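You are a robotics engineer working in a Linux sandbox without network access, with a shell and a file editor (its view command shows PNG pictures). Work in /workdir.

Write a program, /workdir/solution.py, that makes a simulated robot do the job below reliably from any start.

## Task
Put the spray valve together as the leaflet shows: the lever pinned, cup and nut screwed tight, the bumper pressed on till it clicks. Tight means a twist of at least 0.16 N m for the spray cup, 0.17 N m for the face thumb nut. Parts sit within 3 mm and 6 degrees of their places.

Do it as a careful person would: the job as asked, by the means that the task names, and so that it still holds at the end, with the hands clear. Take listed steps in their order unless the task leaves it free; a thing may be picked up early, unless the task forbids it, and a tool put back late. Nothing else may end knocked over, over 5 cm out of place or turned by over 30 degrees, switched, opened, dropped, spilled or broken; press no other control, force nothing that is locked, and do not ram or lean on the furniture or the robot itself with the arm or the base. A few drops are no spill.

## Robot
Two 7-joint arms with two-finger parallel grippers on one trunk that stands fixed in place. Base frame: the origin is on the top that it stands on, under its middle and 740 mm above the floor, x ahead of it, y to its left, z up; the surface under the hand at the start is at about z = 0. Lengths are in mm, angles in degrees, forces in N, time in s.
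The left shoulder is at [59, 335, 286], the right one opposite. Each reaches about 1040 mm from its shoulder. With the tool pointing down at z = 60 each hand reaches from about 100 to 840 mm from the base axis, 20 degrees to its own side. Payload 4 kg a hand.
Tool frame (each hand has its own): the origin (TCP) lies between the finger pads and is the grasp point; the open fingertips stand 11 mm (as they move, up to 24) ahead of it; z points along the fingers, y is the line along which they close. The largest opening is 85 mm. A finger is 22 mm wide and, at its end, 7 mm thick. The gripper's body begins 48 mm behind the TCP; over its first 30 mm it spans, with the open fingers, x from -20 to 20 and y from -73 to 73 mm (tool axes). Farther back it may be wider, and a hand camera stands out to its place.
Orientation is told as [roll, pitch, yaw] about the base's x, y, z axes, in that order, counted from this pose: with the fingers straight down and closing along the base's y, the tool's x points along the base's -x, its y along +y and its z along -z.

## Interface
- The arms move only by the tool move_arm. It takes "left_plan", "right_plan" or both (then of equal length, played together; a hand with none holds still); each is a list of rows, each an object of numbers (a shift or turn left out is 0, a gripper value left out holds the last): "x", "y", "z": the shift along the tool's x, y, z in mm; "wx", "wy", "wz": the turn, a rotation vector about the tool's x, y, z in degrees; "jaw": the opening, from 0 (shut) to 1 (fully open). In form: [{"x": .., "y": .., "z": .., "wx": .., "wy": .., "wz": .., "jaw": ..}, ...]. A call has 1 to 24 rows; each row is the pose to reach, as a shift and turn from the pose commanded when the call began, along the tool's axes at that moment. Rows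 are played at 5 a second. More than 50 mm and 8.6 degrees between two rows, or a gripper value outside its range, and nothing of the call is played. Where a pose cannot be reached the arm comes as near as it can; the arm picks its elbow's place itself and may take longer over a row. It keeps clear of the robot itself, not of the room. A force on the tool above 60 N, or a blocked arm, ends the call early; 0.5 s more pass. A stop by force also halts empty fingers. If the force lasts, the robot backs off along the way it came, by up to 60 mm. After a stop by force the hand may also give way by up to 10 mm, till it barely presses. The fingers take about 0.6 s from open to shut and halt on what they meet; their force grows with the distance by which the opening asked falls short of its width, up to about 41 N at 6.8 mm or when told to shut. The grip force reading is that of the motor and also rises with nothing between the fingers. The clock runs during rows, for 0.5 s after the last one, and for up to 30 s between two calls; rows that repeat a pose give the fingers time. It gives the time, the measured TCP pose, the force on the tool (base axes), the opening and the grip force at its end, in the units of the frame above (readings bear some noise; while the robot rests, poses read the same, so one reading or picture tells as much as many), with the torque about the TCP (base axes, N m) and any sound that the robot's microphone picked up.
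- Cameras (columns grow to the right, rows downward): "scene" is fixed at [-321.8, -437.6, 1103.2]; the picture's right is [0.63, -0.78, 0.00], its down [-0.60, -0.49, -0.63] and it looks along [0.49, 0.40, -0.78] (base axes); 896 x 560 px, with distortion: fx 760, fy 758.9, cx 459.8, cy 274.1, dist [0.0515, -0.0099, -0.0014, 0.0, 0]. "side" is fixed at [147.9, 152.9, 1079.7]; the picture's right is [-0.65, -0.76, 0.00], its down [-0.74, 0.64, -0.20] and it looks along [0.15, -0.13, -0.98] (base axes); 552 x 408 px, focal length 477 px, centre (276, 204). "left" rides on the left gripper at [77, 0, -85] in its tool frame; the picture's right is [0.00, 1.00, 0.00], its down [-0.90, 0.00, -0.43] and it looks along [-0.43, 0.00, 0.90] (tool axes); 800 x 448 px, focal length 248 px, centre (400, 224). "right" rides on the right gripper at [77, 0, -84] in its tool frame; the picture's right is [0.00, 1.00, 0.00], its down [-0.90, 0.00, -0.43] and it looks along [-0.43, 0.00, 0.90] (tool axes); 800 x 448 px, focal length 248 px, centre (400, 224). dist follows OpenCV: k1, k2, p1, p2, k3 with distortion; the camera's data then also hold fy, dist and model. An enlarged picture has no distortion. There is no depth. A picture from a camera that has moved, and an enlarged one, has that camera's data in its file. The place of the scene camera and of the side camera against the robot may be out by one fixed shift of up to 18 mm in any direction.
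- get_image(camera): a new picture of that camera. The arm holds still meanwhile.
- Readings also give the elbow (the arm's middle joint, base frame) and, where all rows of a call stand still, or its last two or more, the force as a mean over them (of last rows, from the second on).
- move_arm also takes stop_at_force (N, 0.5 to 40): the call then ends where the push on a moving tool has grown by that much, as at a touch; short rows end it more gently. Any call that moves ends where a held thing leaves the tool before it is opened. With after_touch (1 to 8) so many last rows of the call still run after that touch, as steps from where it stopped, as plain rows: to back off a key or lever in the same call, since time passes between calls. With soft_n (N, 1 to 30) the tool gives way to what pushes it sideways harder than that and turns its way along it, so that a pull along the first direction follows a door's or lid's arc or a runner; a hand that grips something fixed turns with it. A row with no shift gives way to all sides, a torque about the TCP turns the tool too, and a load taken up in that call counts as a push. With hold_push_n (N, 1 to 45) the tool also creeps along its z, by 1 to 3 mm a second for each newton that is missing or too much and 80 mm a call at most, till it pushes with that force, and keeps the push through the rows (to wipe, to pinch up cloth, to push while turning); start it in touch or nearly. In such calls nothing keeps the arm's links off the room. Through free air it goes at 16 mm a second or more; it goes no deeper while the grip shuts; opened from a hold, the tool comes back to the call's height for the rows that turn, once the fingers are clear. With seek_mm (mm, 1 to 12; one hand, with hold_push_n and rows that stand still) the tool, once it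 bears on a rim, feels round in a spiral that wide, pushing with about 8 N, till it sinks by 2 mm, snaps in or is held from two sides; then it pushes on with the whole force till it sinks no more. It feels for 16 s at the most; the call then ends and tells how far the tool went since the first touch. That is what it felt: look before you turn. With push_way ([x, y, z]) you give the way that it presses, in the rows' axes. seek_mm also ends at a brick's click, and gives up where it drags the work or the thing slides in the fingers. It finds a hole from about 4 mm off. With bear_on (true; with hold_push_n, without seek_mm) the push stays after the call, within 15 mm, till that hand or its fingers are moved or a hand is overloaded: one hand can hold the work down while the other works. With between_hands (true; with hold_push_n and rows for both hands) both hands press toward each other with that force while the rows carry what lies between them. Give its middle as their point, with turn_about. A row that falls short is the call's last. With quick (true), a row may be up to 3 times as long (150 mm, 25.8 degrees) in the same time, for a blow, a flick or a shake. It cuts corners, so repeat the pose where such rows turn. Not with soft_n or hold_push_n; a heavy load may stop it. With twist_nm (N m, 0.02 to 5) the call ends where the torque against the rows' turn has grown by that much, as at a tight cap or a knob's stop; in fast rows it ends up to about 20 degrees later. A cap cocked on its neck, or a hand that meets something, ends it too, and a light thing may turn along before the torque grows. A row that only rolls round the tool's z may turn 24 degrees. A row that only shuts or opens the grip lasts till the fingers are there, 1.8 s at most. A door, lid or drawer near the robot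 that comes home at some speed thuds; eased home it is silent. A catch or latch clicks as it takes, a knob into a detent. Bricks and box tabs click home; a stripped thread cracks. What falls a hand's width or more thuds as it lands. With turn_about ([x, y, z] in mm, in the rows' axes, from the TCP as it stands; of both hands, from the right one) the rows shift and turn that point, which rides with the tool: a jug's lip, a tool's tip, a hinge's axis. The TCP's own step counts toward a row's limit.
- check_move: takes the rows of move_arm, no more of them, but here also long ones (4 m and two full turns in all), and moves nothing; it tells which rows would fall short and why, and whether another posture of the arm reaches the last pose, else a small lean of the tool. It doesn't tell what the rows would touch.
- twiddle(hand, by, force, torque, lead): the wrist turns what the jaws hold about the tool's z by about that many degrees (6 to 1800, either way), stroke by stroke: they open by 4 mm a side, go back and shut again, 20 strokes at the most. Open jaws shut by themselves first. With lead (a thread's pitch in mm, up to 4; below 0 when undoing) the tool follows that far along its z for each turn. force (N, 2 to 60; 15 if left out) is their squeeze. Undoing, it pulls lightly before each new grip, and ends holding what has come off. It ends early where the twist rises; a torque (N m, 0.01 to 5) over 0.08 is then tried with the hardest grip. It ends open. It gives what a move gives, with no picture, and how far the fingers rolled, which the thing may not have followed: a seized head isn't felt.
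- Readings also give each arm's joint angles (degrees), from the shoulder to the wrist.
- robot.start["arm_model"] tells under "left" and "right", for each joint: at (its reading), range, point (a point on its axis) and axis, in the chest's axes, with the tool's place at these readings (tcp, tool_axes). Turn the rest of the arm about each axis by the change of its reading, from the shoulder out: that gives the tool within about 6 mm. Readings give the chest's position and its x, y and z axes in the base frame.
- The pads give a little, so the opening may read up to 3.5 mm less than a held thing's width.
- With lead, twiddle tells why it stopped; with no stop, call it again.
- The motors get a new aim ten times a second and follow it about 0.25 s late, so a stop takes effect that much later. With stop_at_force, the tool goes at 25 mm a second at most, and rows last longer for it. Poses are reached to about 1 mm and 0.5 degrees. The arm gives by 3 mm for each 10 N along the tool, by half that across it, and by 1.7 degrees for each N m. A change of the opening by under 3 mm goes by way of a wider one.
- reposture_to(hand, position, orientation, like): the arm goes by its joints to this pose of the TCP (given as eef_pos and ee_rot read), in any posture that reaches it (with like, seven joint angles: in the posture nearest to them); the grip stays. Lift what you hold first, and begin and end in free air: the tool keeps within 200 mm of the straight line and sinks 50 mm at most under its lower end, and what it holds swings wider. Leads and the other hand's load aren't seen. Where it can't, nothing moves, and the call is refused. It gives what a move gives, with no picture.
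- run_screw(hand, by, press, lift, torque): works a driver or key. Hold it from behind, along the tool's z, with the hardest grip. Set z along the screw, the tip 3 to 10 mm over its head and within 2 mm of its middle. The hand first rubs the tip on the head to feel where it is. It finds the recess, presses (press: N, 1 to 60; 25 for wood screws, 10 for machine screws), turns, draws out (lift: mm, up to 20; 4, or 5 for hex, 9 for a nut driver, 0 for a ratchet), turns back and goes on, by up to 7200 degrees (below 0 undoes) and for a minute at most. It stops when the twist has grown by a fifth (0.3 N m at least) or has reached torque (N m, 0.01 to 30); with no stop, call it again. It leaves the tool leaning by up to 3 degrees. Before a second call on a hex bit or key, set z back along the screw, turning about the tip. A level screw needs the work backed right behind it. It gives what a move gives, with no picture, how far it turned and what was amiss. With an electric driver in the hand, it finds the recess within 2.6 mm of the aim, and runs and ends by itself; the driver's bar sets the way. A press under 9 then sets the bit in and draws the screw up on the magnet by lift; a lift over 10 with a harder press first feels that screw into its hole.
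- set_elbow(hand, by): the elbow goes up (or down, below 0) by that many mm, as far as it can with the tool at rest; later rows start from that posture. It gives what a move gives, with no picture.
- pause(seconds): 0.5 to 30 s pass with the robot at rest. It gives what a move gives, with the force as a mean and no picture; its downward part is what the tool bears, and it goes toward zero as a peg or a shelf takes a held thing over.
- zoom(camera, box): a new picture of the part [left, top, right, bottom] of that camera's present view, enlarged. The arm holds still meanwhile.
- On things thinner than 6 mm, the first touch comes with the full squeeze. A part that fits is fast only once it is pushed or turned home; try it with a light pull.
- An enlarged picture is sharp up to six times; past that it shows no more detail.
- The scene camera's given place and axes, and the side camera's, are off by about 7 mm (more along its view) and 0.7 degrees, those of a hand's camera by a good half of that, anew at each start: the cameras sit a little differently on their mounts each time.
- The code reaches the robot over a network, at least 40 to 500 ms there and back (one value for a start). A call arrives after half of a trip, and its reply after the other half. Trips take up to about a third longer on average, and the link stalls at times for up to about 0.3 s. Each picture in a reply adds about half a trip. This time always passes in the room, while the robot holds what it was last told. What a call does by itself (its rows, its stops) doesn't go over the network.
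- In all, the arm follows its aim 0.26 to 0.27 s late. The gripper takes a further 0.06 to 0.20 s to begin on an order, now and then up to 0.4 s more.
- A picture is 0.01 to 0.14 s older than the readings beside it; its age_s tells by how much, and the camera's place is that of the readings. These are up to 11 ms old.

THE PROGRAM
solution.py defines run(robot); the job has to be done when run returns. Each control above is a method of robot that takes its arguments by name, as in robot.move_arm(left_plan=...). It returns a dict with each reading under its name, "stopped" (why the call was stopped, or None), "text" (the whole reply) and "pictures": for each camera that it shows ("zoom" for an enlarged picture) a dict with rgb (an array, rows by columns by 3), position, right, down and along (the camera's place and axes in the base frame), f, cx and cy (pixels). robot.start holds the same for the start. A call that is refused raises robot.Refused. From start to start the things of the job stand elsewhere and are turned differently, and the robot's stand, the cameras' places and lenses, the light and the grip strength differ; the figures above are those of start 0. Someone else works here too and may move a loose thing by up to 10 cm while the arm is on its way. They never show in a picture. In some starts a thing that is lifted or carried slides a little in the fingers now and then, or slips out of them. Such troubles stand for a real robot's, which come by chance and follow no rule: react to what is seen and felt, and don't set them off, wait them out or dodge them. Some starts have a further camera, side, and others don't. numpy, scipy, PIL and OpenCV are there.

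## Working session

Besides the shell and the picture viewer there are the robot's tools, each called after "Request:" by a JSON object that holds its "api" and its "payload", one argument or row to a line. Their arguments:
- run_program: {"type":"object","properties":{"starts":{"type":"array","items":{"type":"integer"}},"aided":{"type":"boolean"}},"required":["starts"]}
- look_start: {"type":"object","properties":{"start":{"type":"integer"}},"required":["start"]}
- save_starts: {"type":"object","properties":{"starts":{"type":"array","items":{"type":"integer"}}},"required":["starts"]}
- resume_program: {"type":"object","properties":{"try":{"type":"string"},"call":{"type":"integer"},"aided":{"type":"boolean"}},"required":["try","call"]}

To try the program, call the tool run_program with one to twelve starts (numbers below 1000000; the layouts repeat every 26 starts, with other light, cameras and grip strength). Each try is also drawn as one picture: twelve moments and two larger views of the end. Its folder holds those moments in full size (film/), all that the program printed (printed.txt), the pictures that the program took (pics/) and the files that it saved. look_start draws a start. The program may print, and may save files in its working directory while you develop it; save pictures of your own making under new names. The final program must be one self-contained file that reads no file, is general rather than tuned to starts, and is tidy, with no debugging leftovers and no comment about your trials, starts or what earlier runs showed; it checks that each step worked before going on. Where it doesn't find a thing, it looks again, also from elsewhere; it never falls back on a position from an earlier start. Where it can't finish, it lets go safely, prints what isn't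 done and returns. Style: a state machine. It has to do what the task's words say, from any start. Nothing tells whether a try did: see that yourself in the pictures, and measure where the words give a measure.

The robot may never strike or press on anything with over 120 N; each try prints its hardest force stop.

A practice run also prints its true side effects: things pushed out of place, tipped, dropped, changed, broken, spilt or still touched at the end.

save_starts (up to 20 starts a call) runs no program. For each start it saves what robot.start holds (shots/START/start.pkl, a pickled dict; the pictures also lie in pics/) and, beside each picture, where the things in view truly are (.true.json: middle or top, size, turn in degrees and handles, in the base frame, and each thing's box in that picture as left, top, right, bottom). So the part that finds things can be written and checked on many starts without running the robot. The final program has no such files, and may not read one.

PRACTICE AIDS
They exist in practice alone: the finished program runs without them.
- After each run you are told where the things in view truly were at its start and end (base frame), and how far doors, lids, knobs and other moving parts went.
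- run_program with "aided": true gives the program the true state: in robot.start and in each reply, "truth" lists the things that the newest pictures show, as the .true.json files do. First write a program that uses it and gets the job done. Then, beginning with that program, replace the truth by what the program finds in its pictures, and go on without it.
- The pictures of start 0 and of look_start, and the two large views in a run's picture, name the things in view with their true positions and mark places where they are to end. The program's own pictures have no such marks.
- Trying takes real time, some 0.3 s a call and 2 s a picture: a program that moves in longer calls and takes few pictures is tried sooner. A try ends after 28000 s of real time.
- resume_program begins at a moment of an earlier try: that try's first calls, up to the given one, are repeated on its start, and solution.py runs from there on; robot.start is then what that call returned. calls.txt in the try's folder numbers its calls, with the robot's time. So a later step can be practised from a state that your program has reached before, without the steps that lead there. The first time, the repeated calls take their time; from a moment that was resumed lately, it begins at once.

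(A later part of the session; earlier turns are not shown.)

View /workdir/tmp/m.png

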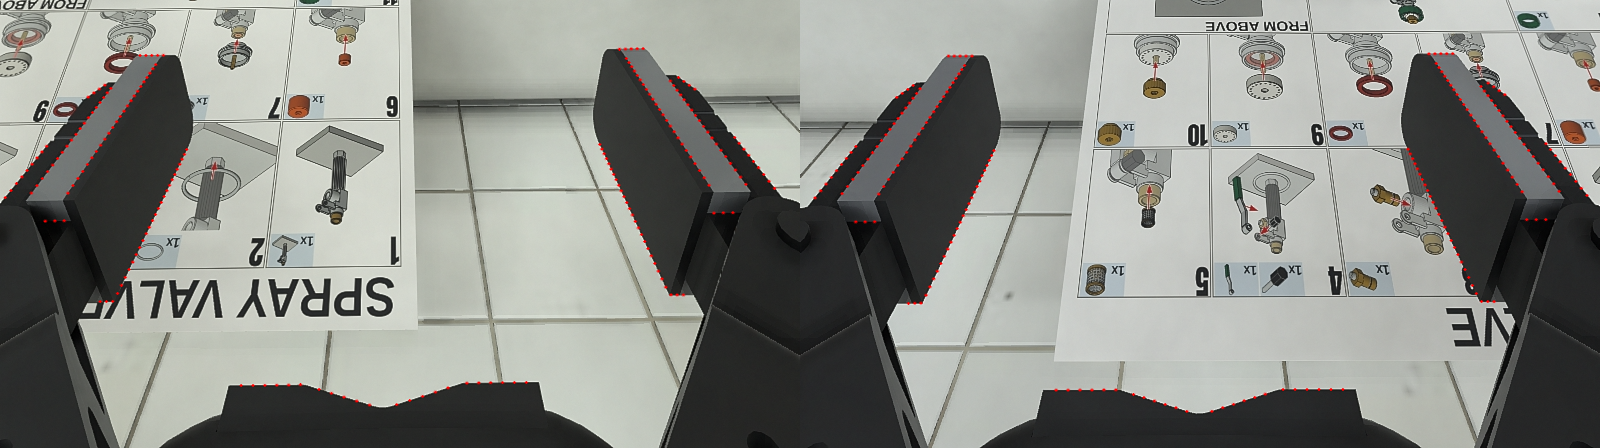

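```bash
cd /workdir; wc -l src/*.py tools/*; cat src/a_geometry.py src/b_kinematics.py src/c_camera.py src/d_room.py
```

```text
  101 src/a_geometry.py
   86 src/b_kinematics.py
   66 src/c_camera.py
  110 src/d_room.py
  264 src/e_hand.py
  110 src/f_shapes.py
  165 src/g_fitting.py
   72 tools/L.py
   16 tools/ba.py
  126 tools/dev.py
   37 tools/geo.py
   35 tools/gripmodel.py
   33 tools/gripmodel2.py
   16 tools/gripmodel3.py
    4 tools/last.sh
   58 tools/lib0.py
    3 tools/mk.sh
   16 tools/montage.py
    2 tools/pr.sh
 1320 total
import numpy as np
import cv2
from scipy import ndimage, optimize, sparse
from scipy.sparse import csgraph
from scipy.spatial.transform import Rotation


# ---------------------------------------------------------------- geometry
# A pose is a 4 x 4 matrix. Lengths are in mm, angles in degrees.

X, Y, Z = np.eye(3)
DOWN = np.diag([-1.0, 1.0, -1.0, 1.0])


def unit(v):
    v = np.asarray(v, float)
    return v / np.maximum(np.linalg.norm(v, axis=-1, keepdims=True), 1e-12)


def norm(v):
    return float(np.linalg.norm(v))


def wrap(angle):
    return (angle + 180.0) % 360.0 - 180.0


def heading(angle):
    return np.array([np.cos(np.radians(angle)), np.sin(np.radians(angle)), 0.0])


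def bearing(v):
    return float(np.degrees(np.arctan2(v[1], v[0])))


def angle_between(a, b):
    return float(np.degrees(np.arccos(np.clip(unit(a) @ unit(b), -1.0, 1.0))))


def pose(rotation, position):
    T = np.eye(4)
    T[:3, :3], T[:3, 3] = rotation, position
    return T


def shift(x=0.0, y=0.0, z=0.0):
    return pose(np.eye(3), [x, y, z])


def turn(axis, angle=1.0):
    """Turn about an axis; with no angle the axis is a rotation vector."""
    return pose(cv2.Rodrigues(np.radians(np.asarray(axis, float) * angle))[0], 0.0)


def turn_vector(T):
    return np.degrees(Rotation.from_matrix(T[:3, :3]).as_rotvec())


def swing(a, b):
    """The least turn that takes direction a to direction b."""
    axis = np.cross(a, b)
    if norm(axis) < 1e-9:
        axis = np.cross(a, X if abs(a[0]) < 0.9 else Y)
    return turn(unit(axis), angle_between(a, b))


def inverse(T):
    return pose(T[:3, :3].T, -T[:3, :3].T @ T[:3, 3])


def carry(T, points):
    return np.asarray(points, float) @ T[:3, :3].T + T[:3, 3]


def placed(T, position):
    return pose(T[:3, :3], position)


def raised(T, height):
    return shift(z=height) @ T


def apart(A, B):
    """Distance and angle between two poses."""
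    return norm(A[:3, 3] - B[:3, 3]), norm(turn_vector(inverse(A) @ B))


def from_reading(position, angles):
    return pose(Rotation.from_euler("xyz", angles, degrees=True).as_matrix(), position) @ DOWN


def to_reading(T):
    angles = Rotation.from_matrix((T @ DOWN)[:3, :3]).as_euler("xyz", degrees=True)
    return [float(v) for v in T[:3, 3]], [float(v) for v in angles]


def blend(A, B, step=45.0, turn_step=8.0):
    """Poses on the straight way from A (left out) to B."""
    vector = turn_vector(inverse(A) @ B)
    count = np.ceil(max(norm(B[:3, 3] - A[:3, 3]) / step, norm(vector) / turn_step, 1.0) - 1e-6)
    return [placed(A @ turn(vector, s), A[:3, 3] + s * (B[:3, 3] - A[:3, 3])) for s in np.arange(1, count + 1) / count]


# -------------------------------------------------------------- kinematics

class Linkage:
    """One arm as a ball joint, an elbow and a ball joint: near enough to plan with."""

    def __init__(self, model, chest, side):
        points = np.array(model["point"], float) + chest
        self.shoulder = np.array([points[0, 0], points[0, 1], points[1, 2]])
        self.upper = norm(points[3] - points[1])
        self.fore = norm(points[5] - points[3])
        self.hand = norm(np.array(model["tcp"]) + chest - points[5])
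        self.limits = np.array(model["range"], float)
        self.out = 1.0 if side == "left" else -1.0
        self.signs = np.array([-self.out, 1, self.out, 1, self.out, 1, self.out])
        self.rest = self.solve(placed(turn(Z, 180.0) @ DOWN, self.shoulder + [330.0, 30.0 * self.out, 90.0]), 15.0)

    def forward(self, joints):
        """The tool's pose, the elbow and the wrist."""
        q = np.asarray(joints, float) * self.signs
        A = shift(*self.shoulder) @ turn(Z, q[0]) @ turn(Y, q[1]) @ turn(Z, q[2]) @ shift(z=self.upper)
        B = A @ turn(Y, q[3]) @ shift(z=self.fore)
        T = B @ turn(Z, q[4]) @ turn(Y, q[5]) @ turn(Z, q[6] + 180.0) @ shift(z=self.hand)
        return T, A[:3, 3], B[:3, 3]

    def solve(self, T, swivel):
        """Joints for a tool pose with the elbow swung outward by swivel; None out of reach."""
        reach = T[:3, 3] - self.hand * T[:3, 2] - self.shoulder
        length = norm(reach)
        if not abs(self.upper - self.fore) + 1.0 < length < self.upper + self.fore - 1.0:
            return None
        along = reach / length
        up = turn(along, -self.out * swivel)[:3, :3] @ unit(Z - along * along[2])
        foot = (self.upper ** 2 - self.fore ** 2 + length ** 2) / (2 * length)
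        elbow = foot * along + np.sqrt(self.upper ** 2 - foot ** 2) * up
        upper, fore = unit(elbow), unit(reach - elbow)
        hinge = unit(np.cross(upper, fore))
        A = np.stack([np.cross(hinge, upper), hinge, upper], 1)
        B = np.stack([np.cross(hinge, fore), hinge, fore], 1)
        W = B.T @ T[:3, :3] @ np.diag([-1.0, -1.0, 1.0])
        joints = wrap(np.array([*self.euler(A), angle_between(upper, fore), *self.euler(W)]) * self.signs)
        return self.mirrored(joints) if upper[:2] @ reach[:2] < 0 else joints

    @staticmethod
    def mirrored(joints):
        """The same posture with the shoulder turned round."""
        return wrap(joints * [1, -1, 1, 1, 1, 1, 1] + [180, 0, 180, 0, 0, 0, 0])

    @staticmethod
    def euler(R):
        return np.degrees([np.arctan2(R[1, 2], R[0, 2]), np.arccos(np.clip(R[2, 2], -1, 1)),
                           np.arctan2(R[2, 1], -R[2, 0])])

    def margin(self, joints):
        """Degrees to the nearest end of a joint's range, or to a straight wrist or elbow."""
        return float(min(np.min(joints - self.limits[:, 0]), np.min(self.limits[:, 1] - joints),
                         abs(joints[5]) - 14.0, joints[3] - 14.0))

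    def effort(self, start, goal):
        """What it costs to go from one posture to another and to work there."""
        return float(np.abs(goal - start).max() + 0.2 * norm(goal - start) + 7.0 * max(0.0, 20.0 - self.margin(goal)))

    def posture(self, T, start):
        """The handiest posture for a tool pose, elbow up and a little out; None out of reach."""
        choices = []
        for swivel in (15, 0, 30, 45, -15, 60):
            joints = self.solve(T, swivel)
            if joints is None:
                return None
            choices.append((self.effort(start, joints) + 0.6 * abs(swivel - 15), len(choices), joints))
        return min(choices)[2]

    def sweep(self, A, start, B, goal):
        """The tool's poses and the joints from A to B while the joints go straight from start to goal."""
        count = int(max(np.abs(goal - start).max() / 9.0, np.abs(goal - start)[:4].max() / 2.5)) + 2
        shares = np.linspace(0, 1, count)
        joints = [start + s * (goal - start) for s in shares]
        poses = [self.forward(q)[0] for q in joints]
        first, last = A[:3, 3] - poses[0][:3, 3], B[:3, 3] - poses[-1][:3, 3]
        return [shift(*(1 - s) * first + s * last) @ P for s, P in zip(shares, poses)], joints

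    def balls(self, joints):
        """Points along the upper arm and the forearm."""
        _, elbow, wrist = self.forward(joints)
        return np.vstack([np.linspace(self.shoulder, elbow, 8)[2:], np.linspace(elbow, wrist, 7)])


# ----------------------------------------------------------------- cameras

MOUNT = shift(76.8, 0.0, -84.6) @ turn(Y, -25.5) @ turn(Z, 90.0)
FOCAL, WIDTH, HEIGHT = 248.1, 800, 448


class View:
    """A picture with the pose of its camera (x right, y down, z along)."""

    def __init__(self, picture, correction=np.eye(4)):
        axes = np.array([picture["right"], picture["down"], picture["along"]], float).T
        u, _, vt = np.linalg.svd(axes)
        self.given = pose(u @ vt, picture["position"])
        self.pose = self.given @ correction
        self.rgb = np.ascontiguousarray(picture["rgb"], dtype=np.uint8)
        self.focal = np.array([picture["f"], picture.get("fy", picture["f"])], float)
        self.centre = np.array([picture["cx"], picture["cy"]], float) - 0.5
        self.distortion = np.array(picture.get("dist") or np.zeros(5), float)
        self.size = np.array(self.rgb.shape[1::-1])
        self.tool, self.opening = None, None

    @property
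    def eye(self):
        return self.pose[:3, 3]

    def project(self, points):
        c = (np.asarray(points, float) - self.eye) @ self.pose[:3, :3]
        xy = c[..., :2] / np.maximum(c[..., 2:], 1e-3)
        if self.distortion.any():
            k1, k2, p1, p2, k3 = self.distortion
            x, y = np.moveaxis(np.clip(xy, -1.5, 1.5), -1, 0)
            r = x * x + y * y
            gain = 1 + r * (k1 + r * (k2 + r * k3))
            xy = np.stack([x * gain + 2 * p1 * x * y + p2 * (r + 2 * x * x),
                           y * gain + p1 * (r + 2 * y * y) + 2 * p2 * x * y], -1)
        return xy * self.focal + self.centre

    def rays(self, pixels):
        xy = (np.asarray(pixels, float) - self.centre) / self.focal
        return unit(np.concatenate([xy, np.ones_like(xy[..., :1])], -1) @ self.pose[:3, :3].T)

    def on_level(self, pixels, height):
        rays = self.rays(pixels)
        return self.eye + rays * ((height - self.eye[2]) / np.minimum(rays[..., 2:], -1e-3))

    def contains(self, pixels, border=2.0):
        return np.all((pixels >= border) & (pixels <= self.size - 1 - border), -1)


def sample(image, pixels):
    """The image's values at pixels (an array of any shape by 2)."""
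    flat = np.clip(pixels, -1e4, 1e4).reshape(-1, 2).astype(np.float32)
    count = len(flat)
    grid = np.zeros((-(-max(count, 1) // 1024) * 1024, 2), np.float32)
    grid[:count] = flat
    values = cv2.remap(image, grid.reshape(-1, 1024, 2), None, cv2.INTER_LINEAR, borderMode=cv2.BORDER_REPLICATE)
    return values.reshape(len(grid), -1)[:count].reshape(pixels.shape[:-1] + image.shape[2:])


def aimed(eye, target, side):
    """The tool pose that puts its camera at eye, looking at target, the camera toward side."""
    along = unit(np.asarray(target, float) - eye)
    right = unit(np.cross(along, side))
    return pose(np.stack([right, np.cross(along, right), along], 1), eye) @ inverse(MOUNT)


# --------------------------------------------------------------- clearance

FULL_OPENING = 85.0


def tip_reach(opening):
    """How far the fingertips stand ahead of the TCP."""
    return 24.3 - 57.15 + np.sqrt(57.15 ** 2 - (opening / 2 - 5.6) ** 2)


def spaced(corners, spacing):
    corners = np.asarray(corners, float)
    return np.vstack([np.linspace(a, b, int(norm(b - a) / spacing) + 2) for a, b in zip(corners, corners[1:])])


def box_skin(low, high, spacing=9.0):
    axes = [np.linspace(a, b, int((b - a) / spacing) + 2) for a, b in zip(low, high)]
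    points = np.stack(np.meshgrid(*axes), -1).reshape(-1, 3)
    return points[np.any((points == low) | (points == high), 1)]


def tube_skin(radius, first, last, spacing=14.0):
    return np.array([radius * heading(a) + z * Z for z in np.arange(first, last, spacing) for a in range(0, 360, 18)])


HAND_BACK = np.vstack([
    box_skin([-30, -42, -100], [30, 42, -66]), tube_skin(40, -170, -95), tube_skin(47, -355, -170, 20.0),
    box_skin([-55, -15, -120], [-32, 15, -84]), box_skin([63, -17, -114], [97, 17, -82]),
    box_skin([32, -46, -166], [78, 46, -138], 14.0)])


def hand_skin(opening):
    """Points on the hand's surface, in the tool frame."""
    inner, tip = opening / 2, tip_reach(opening)
    spread = opening / FULL_OPENING
    finger = spaced([(inner, tip - 37), (inner, tip), (inner + 8.5, tip), (inner + 8.5, tip - 6),
                     (inner + 13, tip - 10), (inner + 14, tip - 30)], 3.0)
    links = spaced([(inner + 1, tip - 40), (inner + 18, tip - 37), (inner + 33, tip - 49),
                    (63 + 12 * spread, -60 - 22 * spread), (56 + 14 * spread, -72 - 22 * spread), (40, -92)], 5.0)
    palm = spaced([(0, -48), (inner + 1, min(tip - 40, -48))], 6.0)
    half = [(x, y, z) for outline, xs in ((finger, np.linspace(-11, 11, 5)), (links, np.linspace(-16, 16, 5)),
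                                          (palm, (-20, 0, 20))) for x in xs for y, z in outline]
    return np.vstack([half, np.array(half) * [1, -1, 1], HAND_BACK])


class Solid:
    """A box (three half sizes), a cylinder (radius and half height) or a ball (radius) round a pose."""

    def __init__(self, T, *half):
        self.inverse, self.half = inverse(T), np.array(half, float)

    def distance(self, points):
        local = np.abs(carry(self.inverse, points))
        if len(self.half) == 1:
            return np.linalg.norm(local, axis=-1) - self.half[0]
        if len(self.half) == 2:
            local = np.stack([np.hypot(local[..., 0], local[..., 1]), local[..., 2]], -1)
        beyond = local - self.half
        return np.linalg.norm(np.maximum(beyond, 0), axis=-1) + np.minimum(beyond.max(-1), 0)


def block(T, low, high):
    low, high = np.array(low, float), np.array(high, float)
    return Solid(T @ shift(*(low + high) / 2), *(high - low) / 2)


def post(T, radius, bottom, top):
    return Solid(T @ shift(z=(bottom + top) / 2), radius, (top - bottom) / 2)


def clearance(points, solids, radii=0.0):
    """For each set of points (or of balls), the least distance to the solids; at most 60 mm."""
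    least = np.full(points.shape[:-2], 60.0)
    flat = points.reshape(-1, 3)
    sparse_points = flat[::7]
    for solid in solids:
        if len(flat) < 400 or solid.distance(sparse_points).min() < 220.0:
            least = np.minimum(least, (solid.distance(points) - radii).min(-1))
    return least


def body_solids(B, top=180.0):
    return [block(B, [-75, -60, 0], [75, 60, 16]), post(B, 15, 16, 114), block(B, [-15, -15, 114], [15, 15, 156]),
            block(B, [0, -15, 116], [25, 15, 146]), block(B, [15, -12.5, 150], [44, 12.5, 164]), post(B, 14, 156, top)]


def tray_solids(T):
    rims = [block(T, [-170, y - 6, 0], [170, y + 6, 14]) for y in (-124, 124)]
    rims += [block(T, [x - 6, -130, 0], [x + 6, 130, 14]) for x in (-164, 164)]
    return rims + [block(T, [-170, -130, 0], [170, 130, 4])]


def leaflet_solids(T):
    """T: the middle of the front foot, x pointing into the leaflet."""
    return [block(T @ turn(Y, 20.0), [0, -212, -10], [40, 212, 285]), block(T, [96, -212, 0], [200, 212, 265])]


class Room:
    """What stands about, by name."""

    def __init__(self):
        self.things = {"table": [block(np.eye(4), [-2000, -2000, -500], [2000, 2000, 0])],
                       "trunk": [post(np.eye(4), 58, 0, 125), block(np.eye(4), [-110, -45, 115], [100, 45, 150]),
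                                 post(np.eye(4), 32, 0, 1500), post(shift(60, 330), 60, 0, 340),
                                 post(shift(60, -330), 60, 0, 340)]}

    def solids(self, without=()):
        return [solid for name, solids in self.things.items() if name not in without for solid in solids]
```

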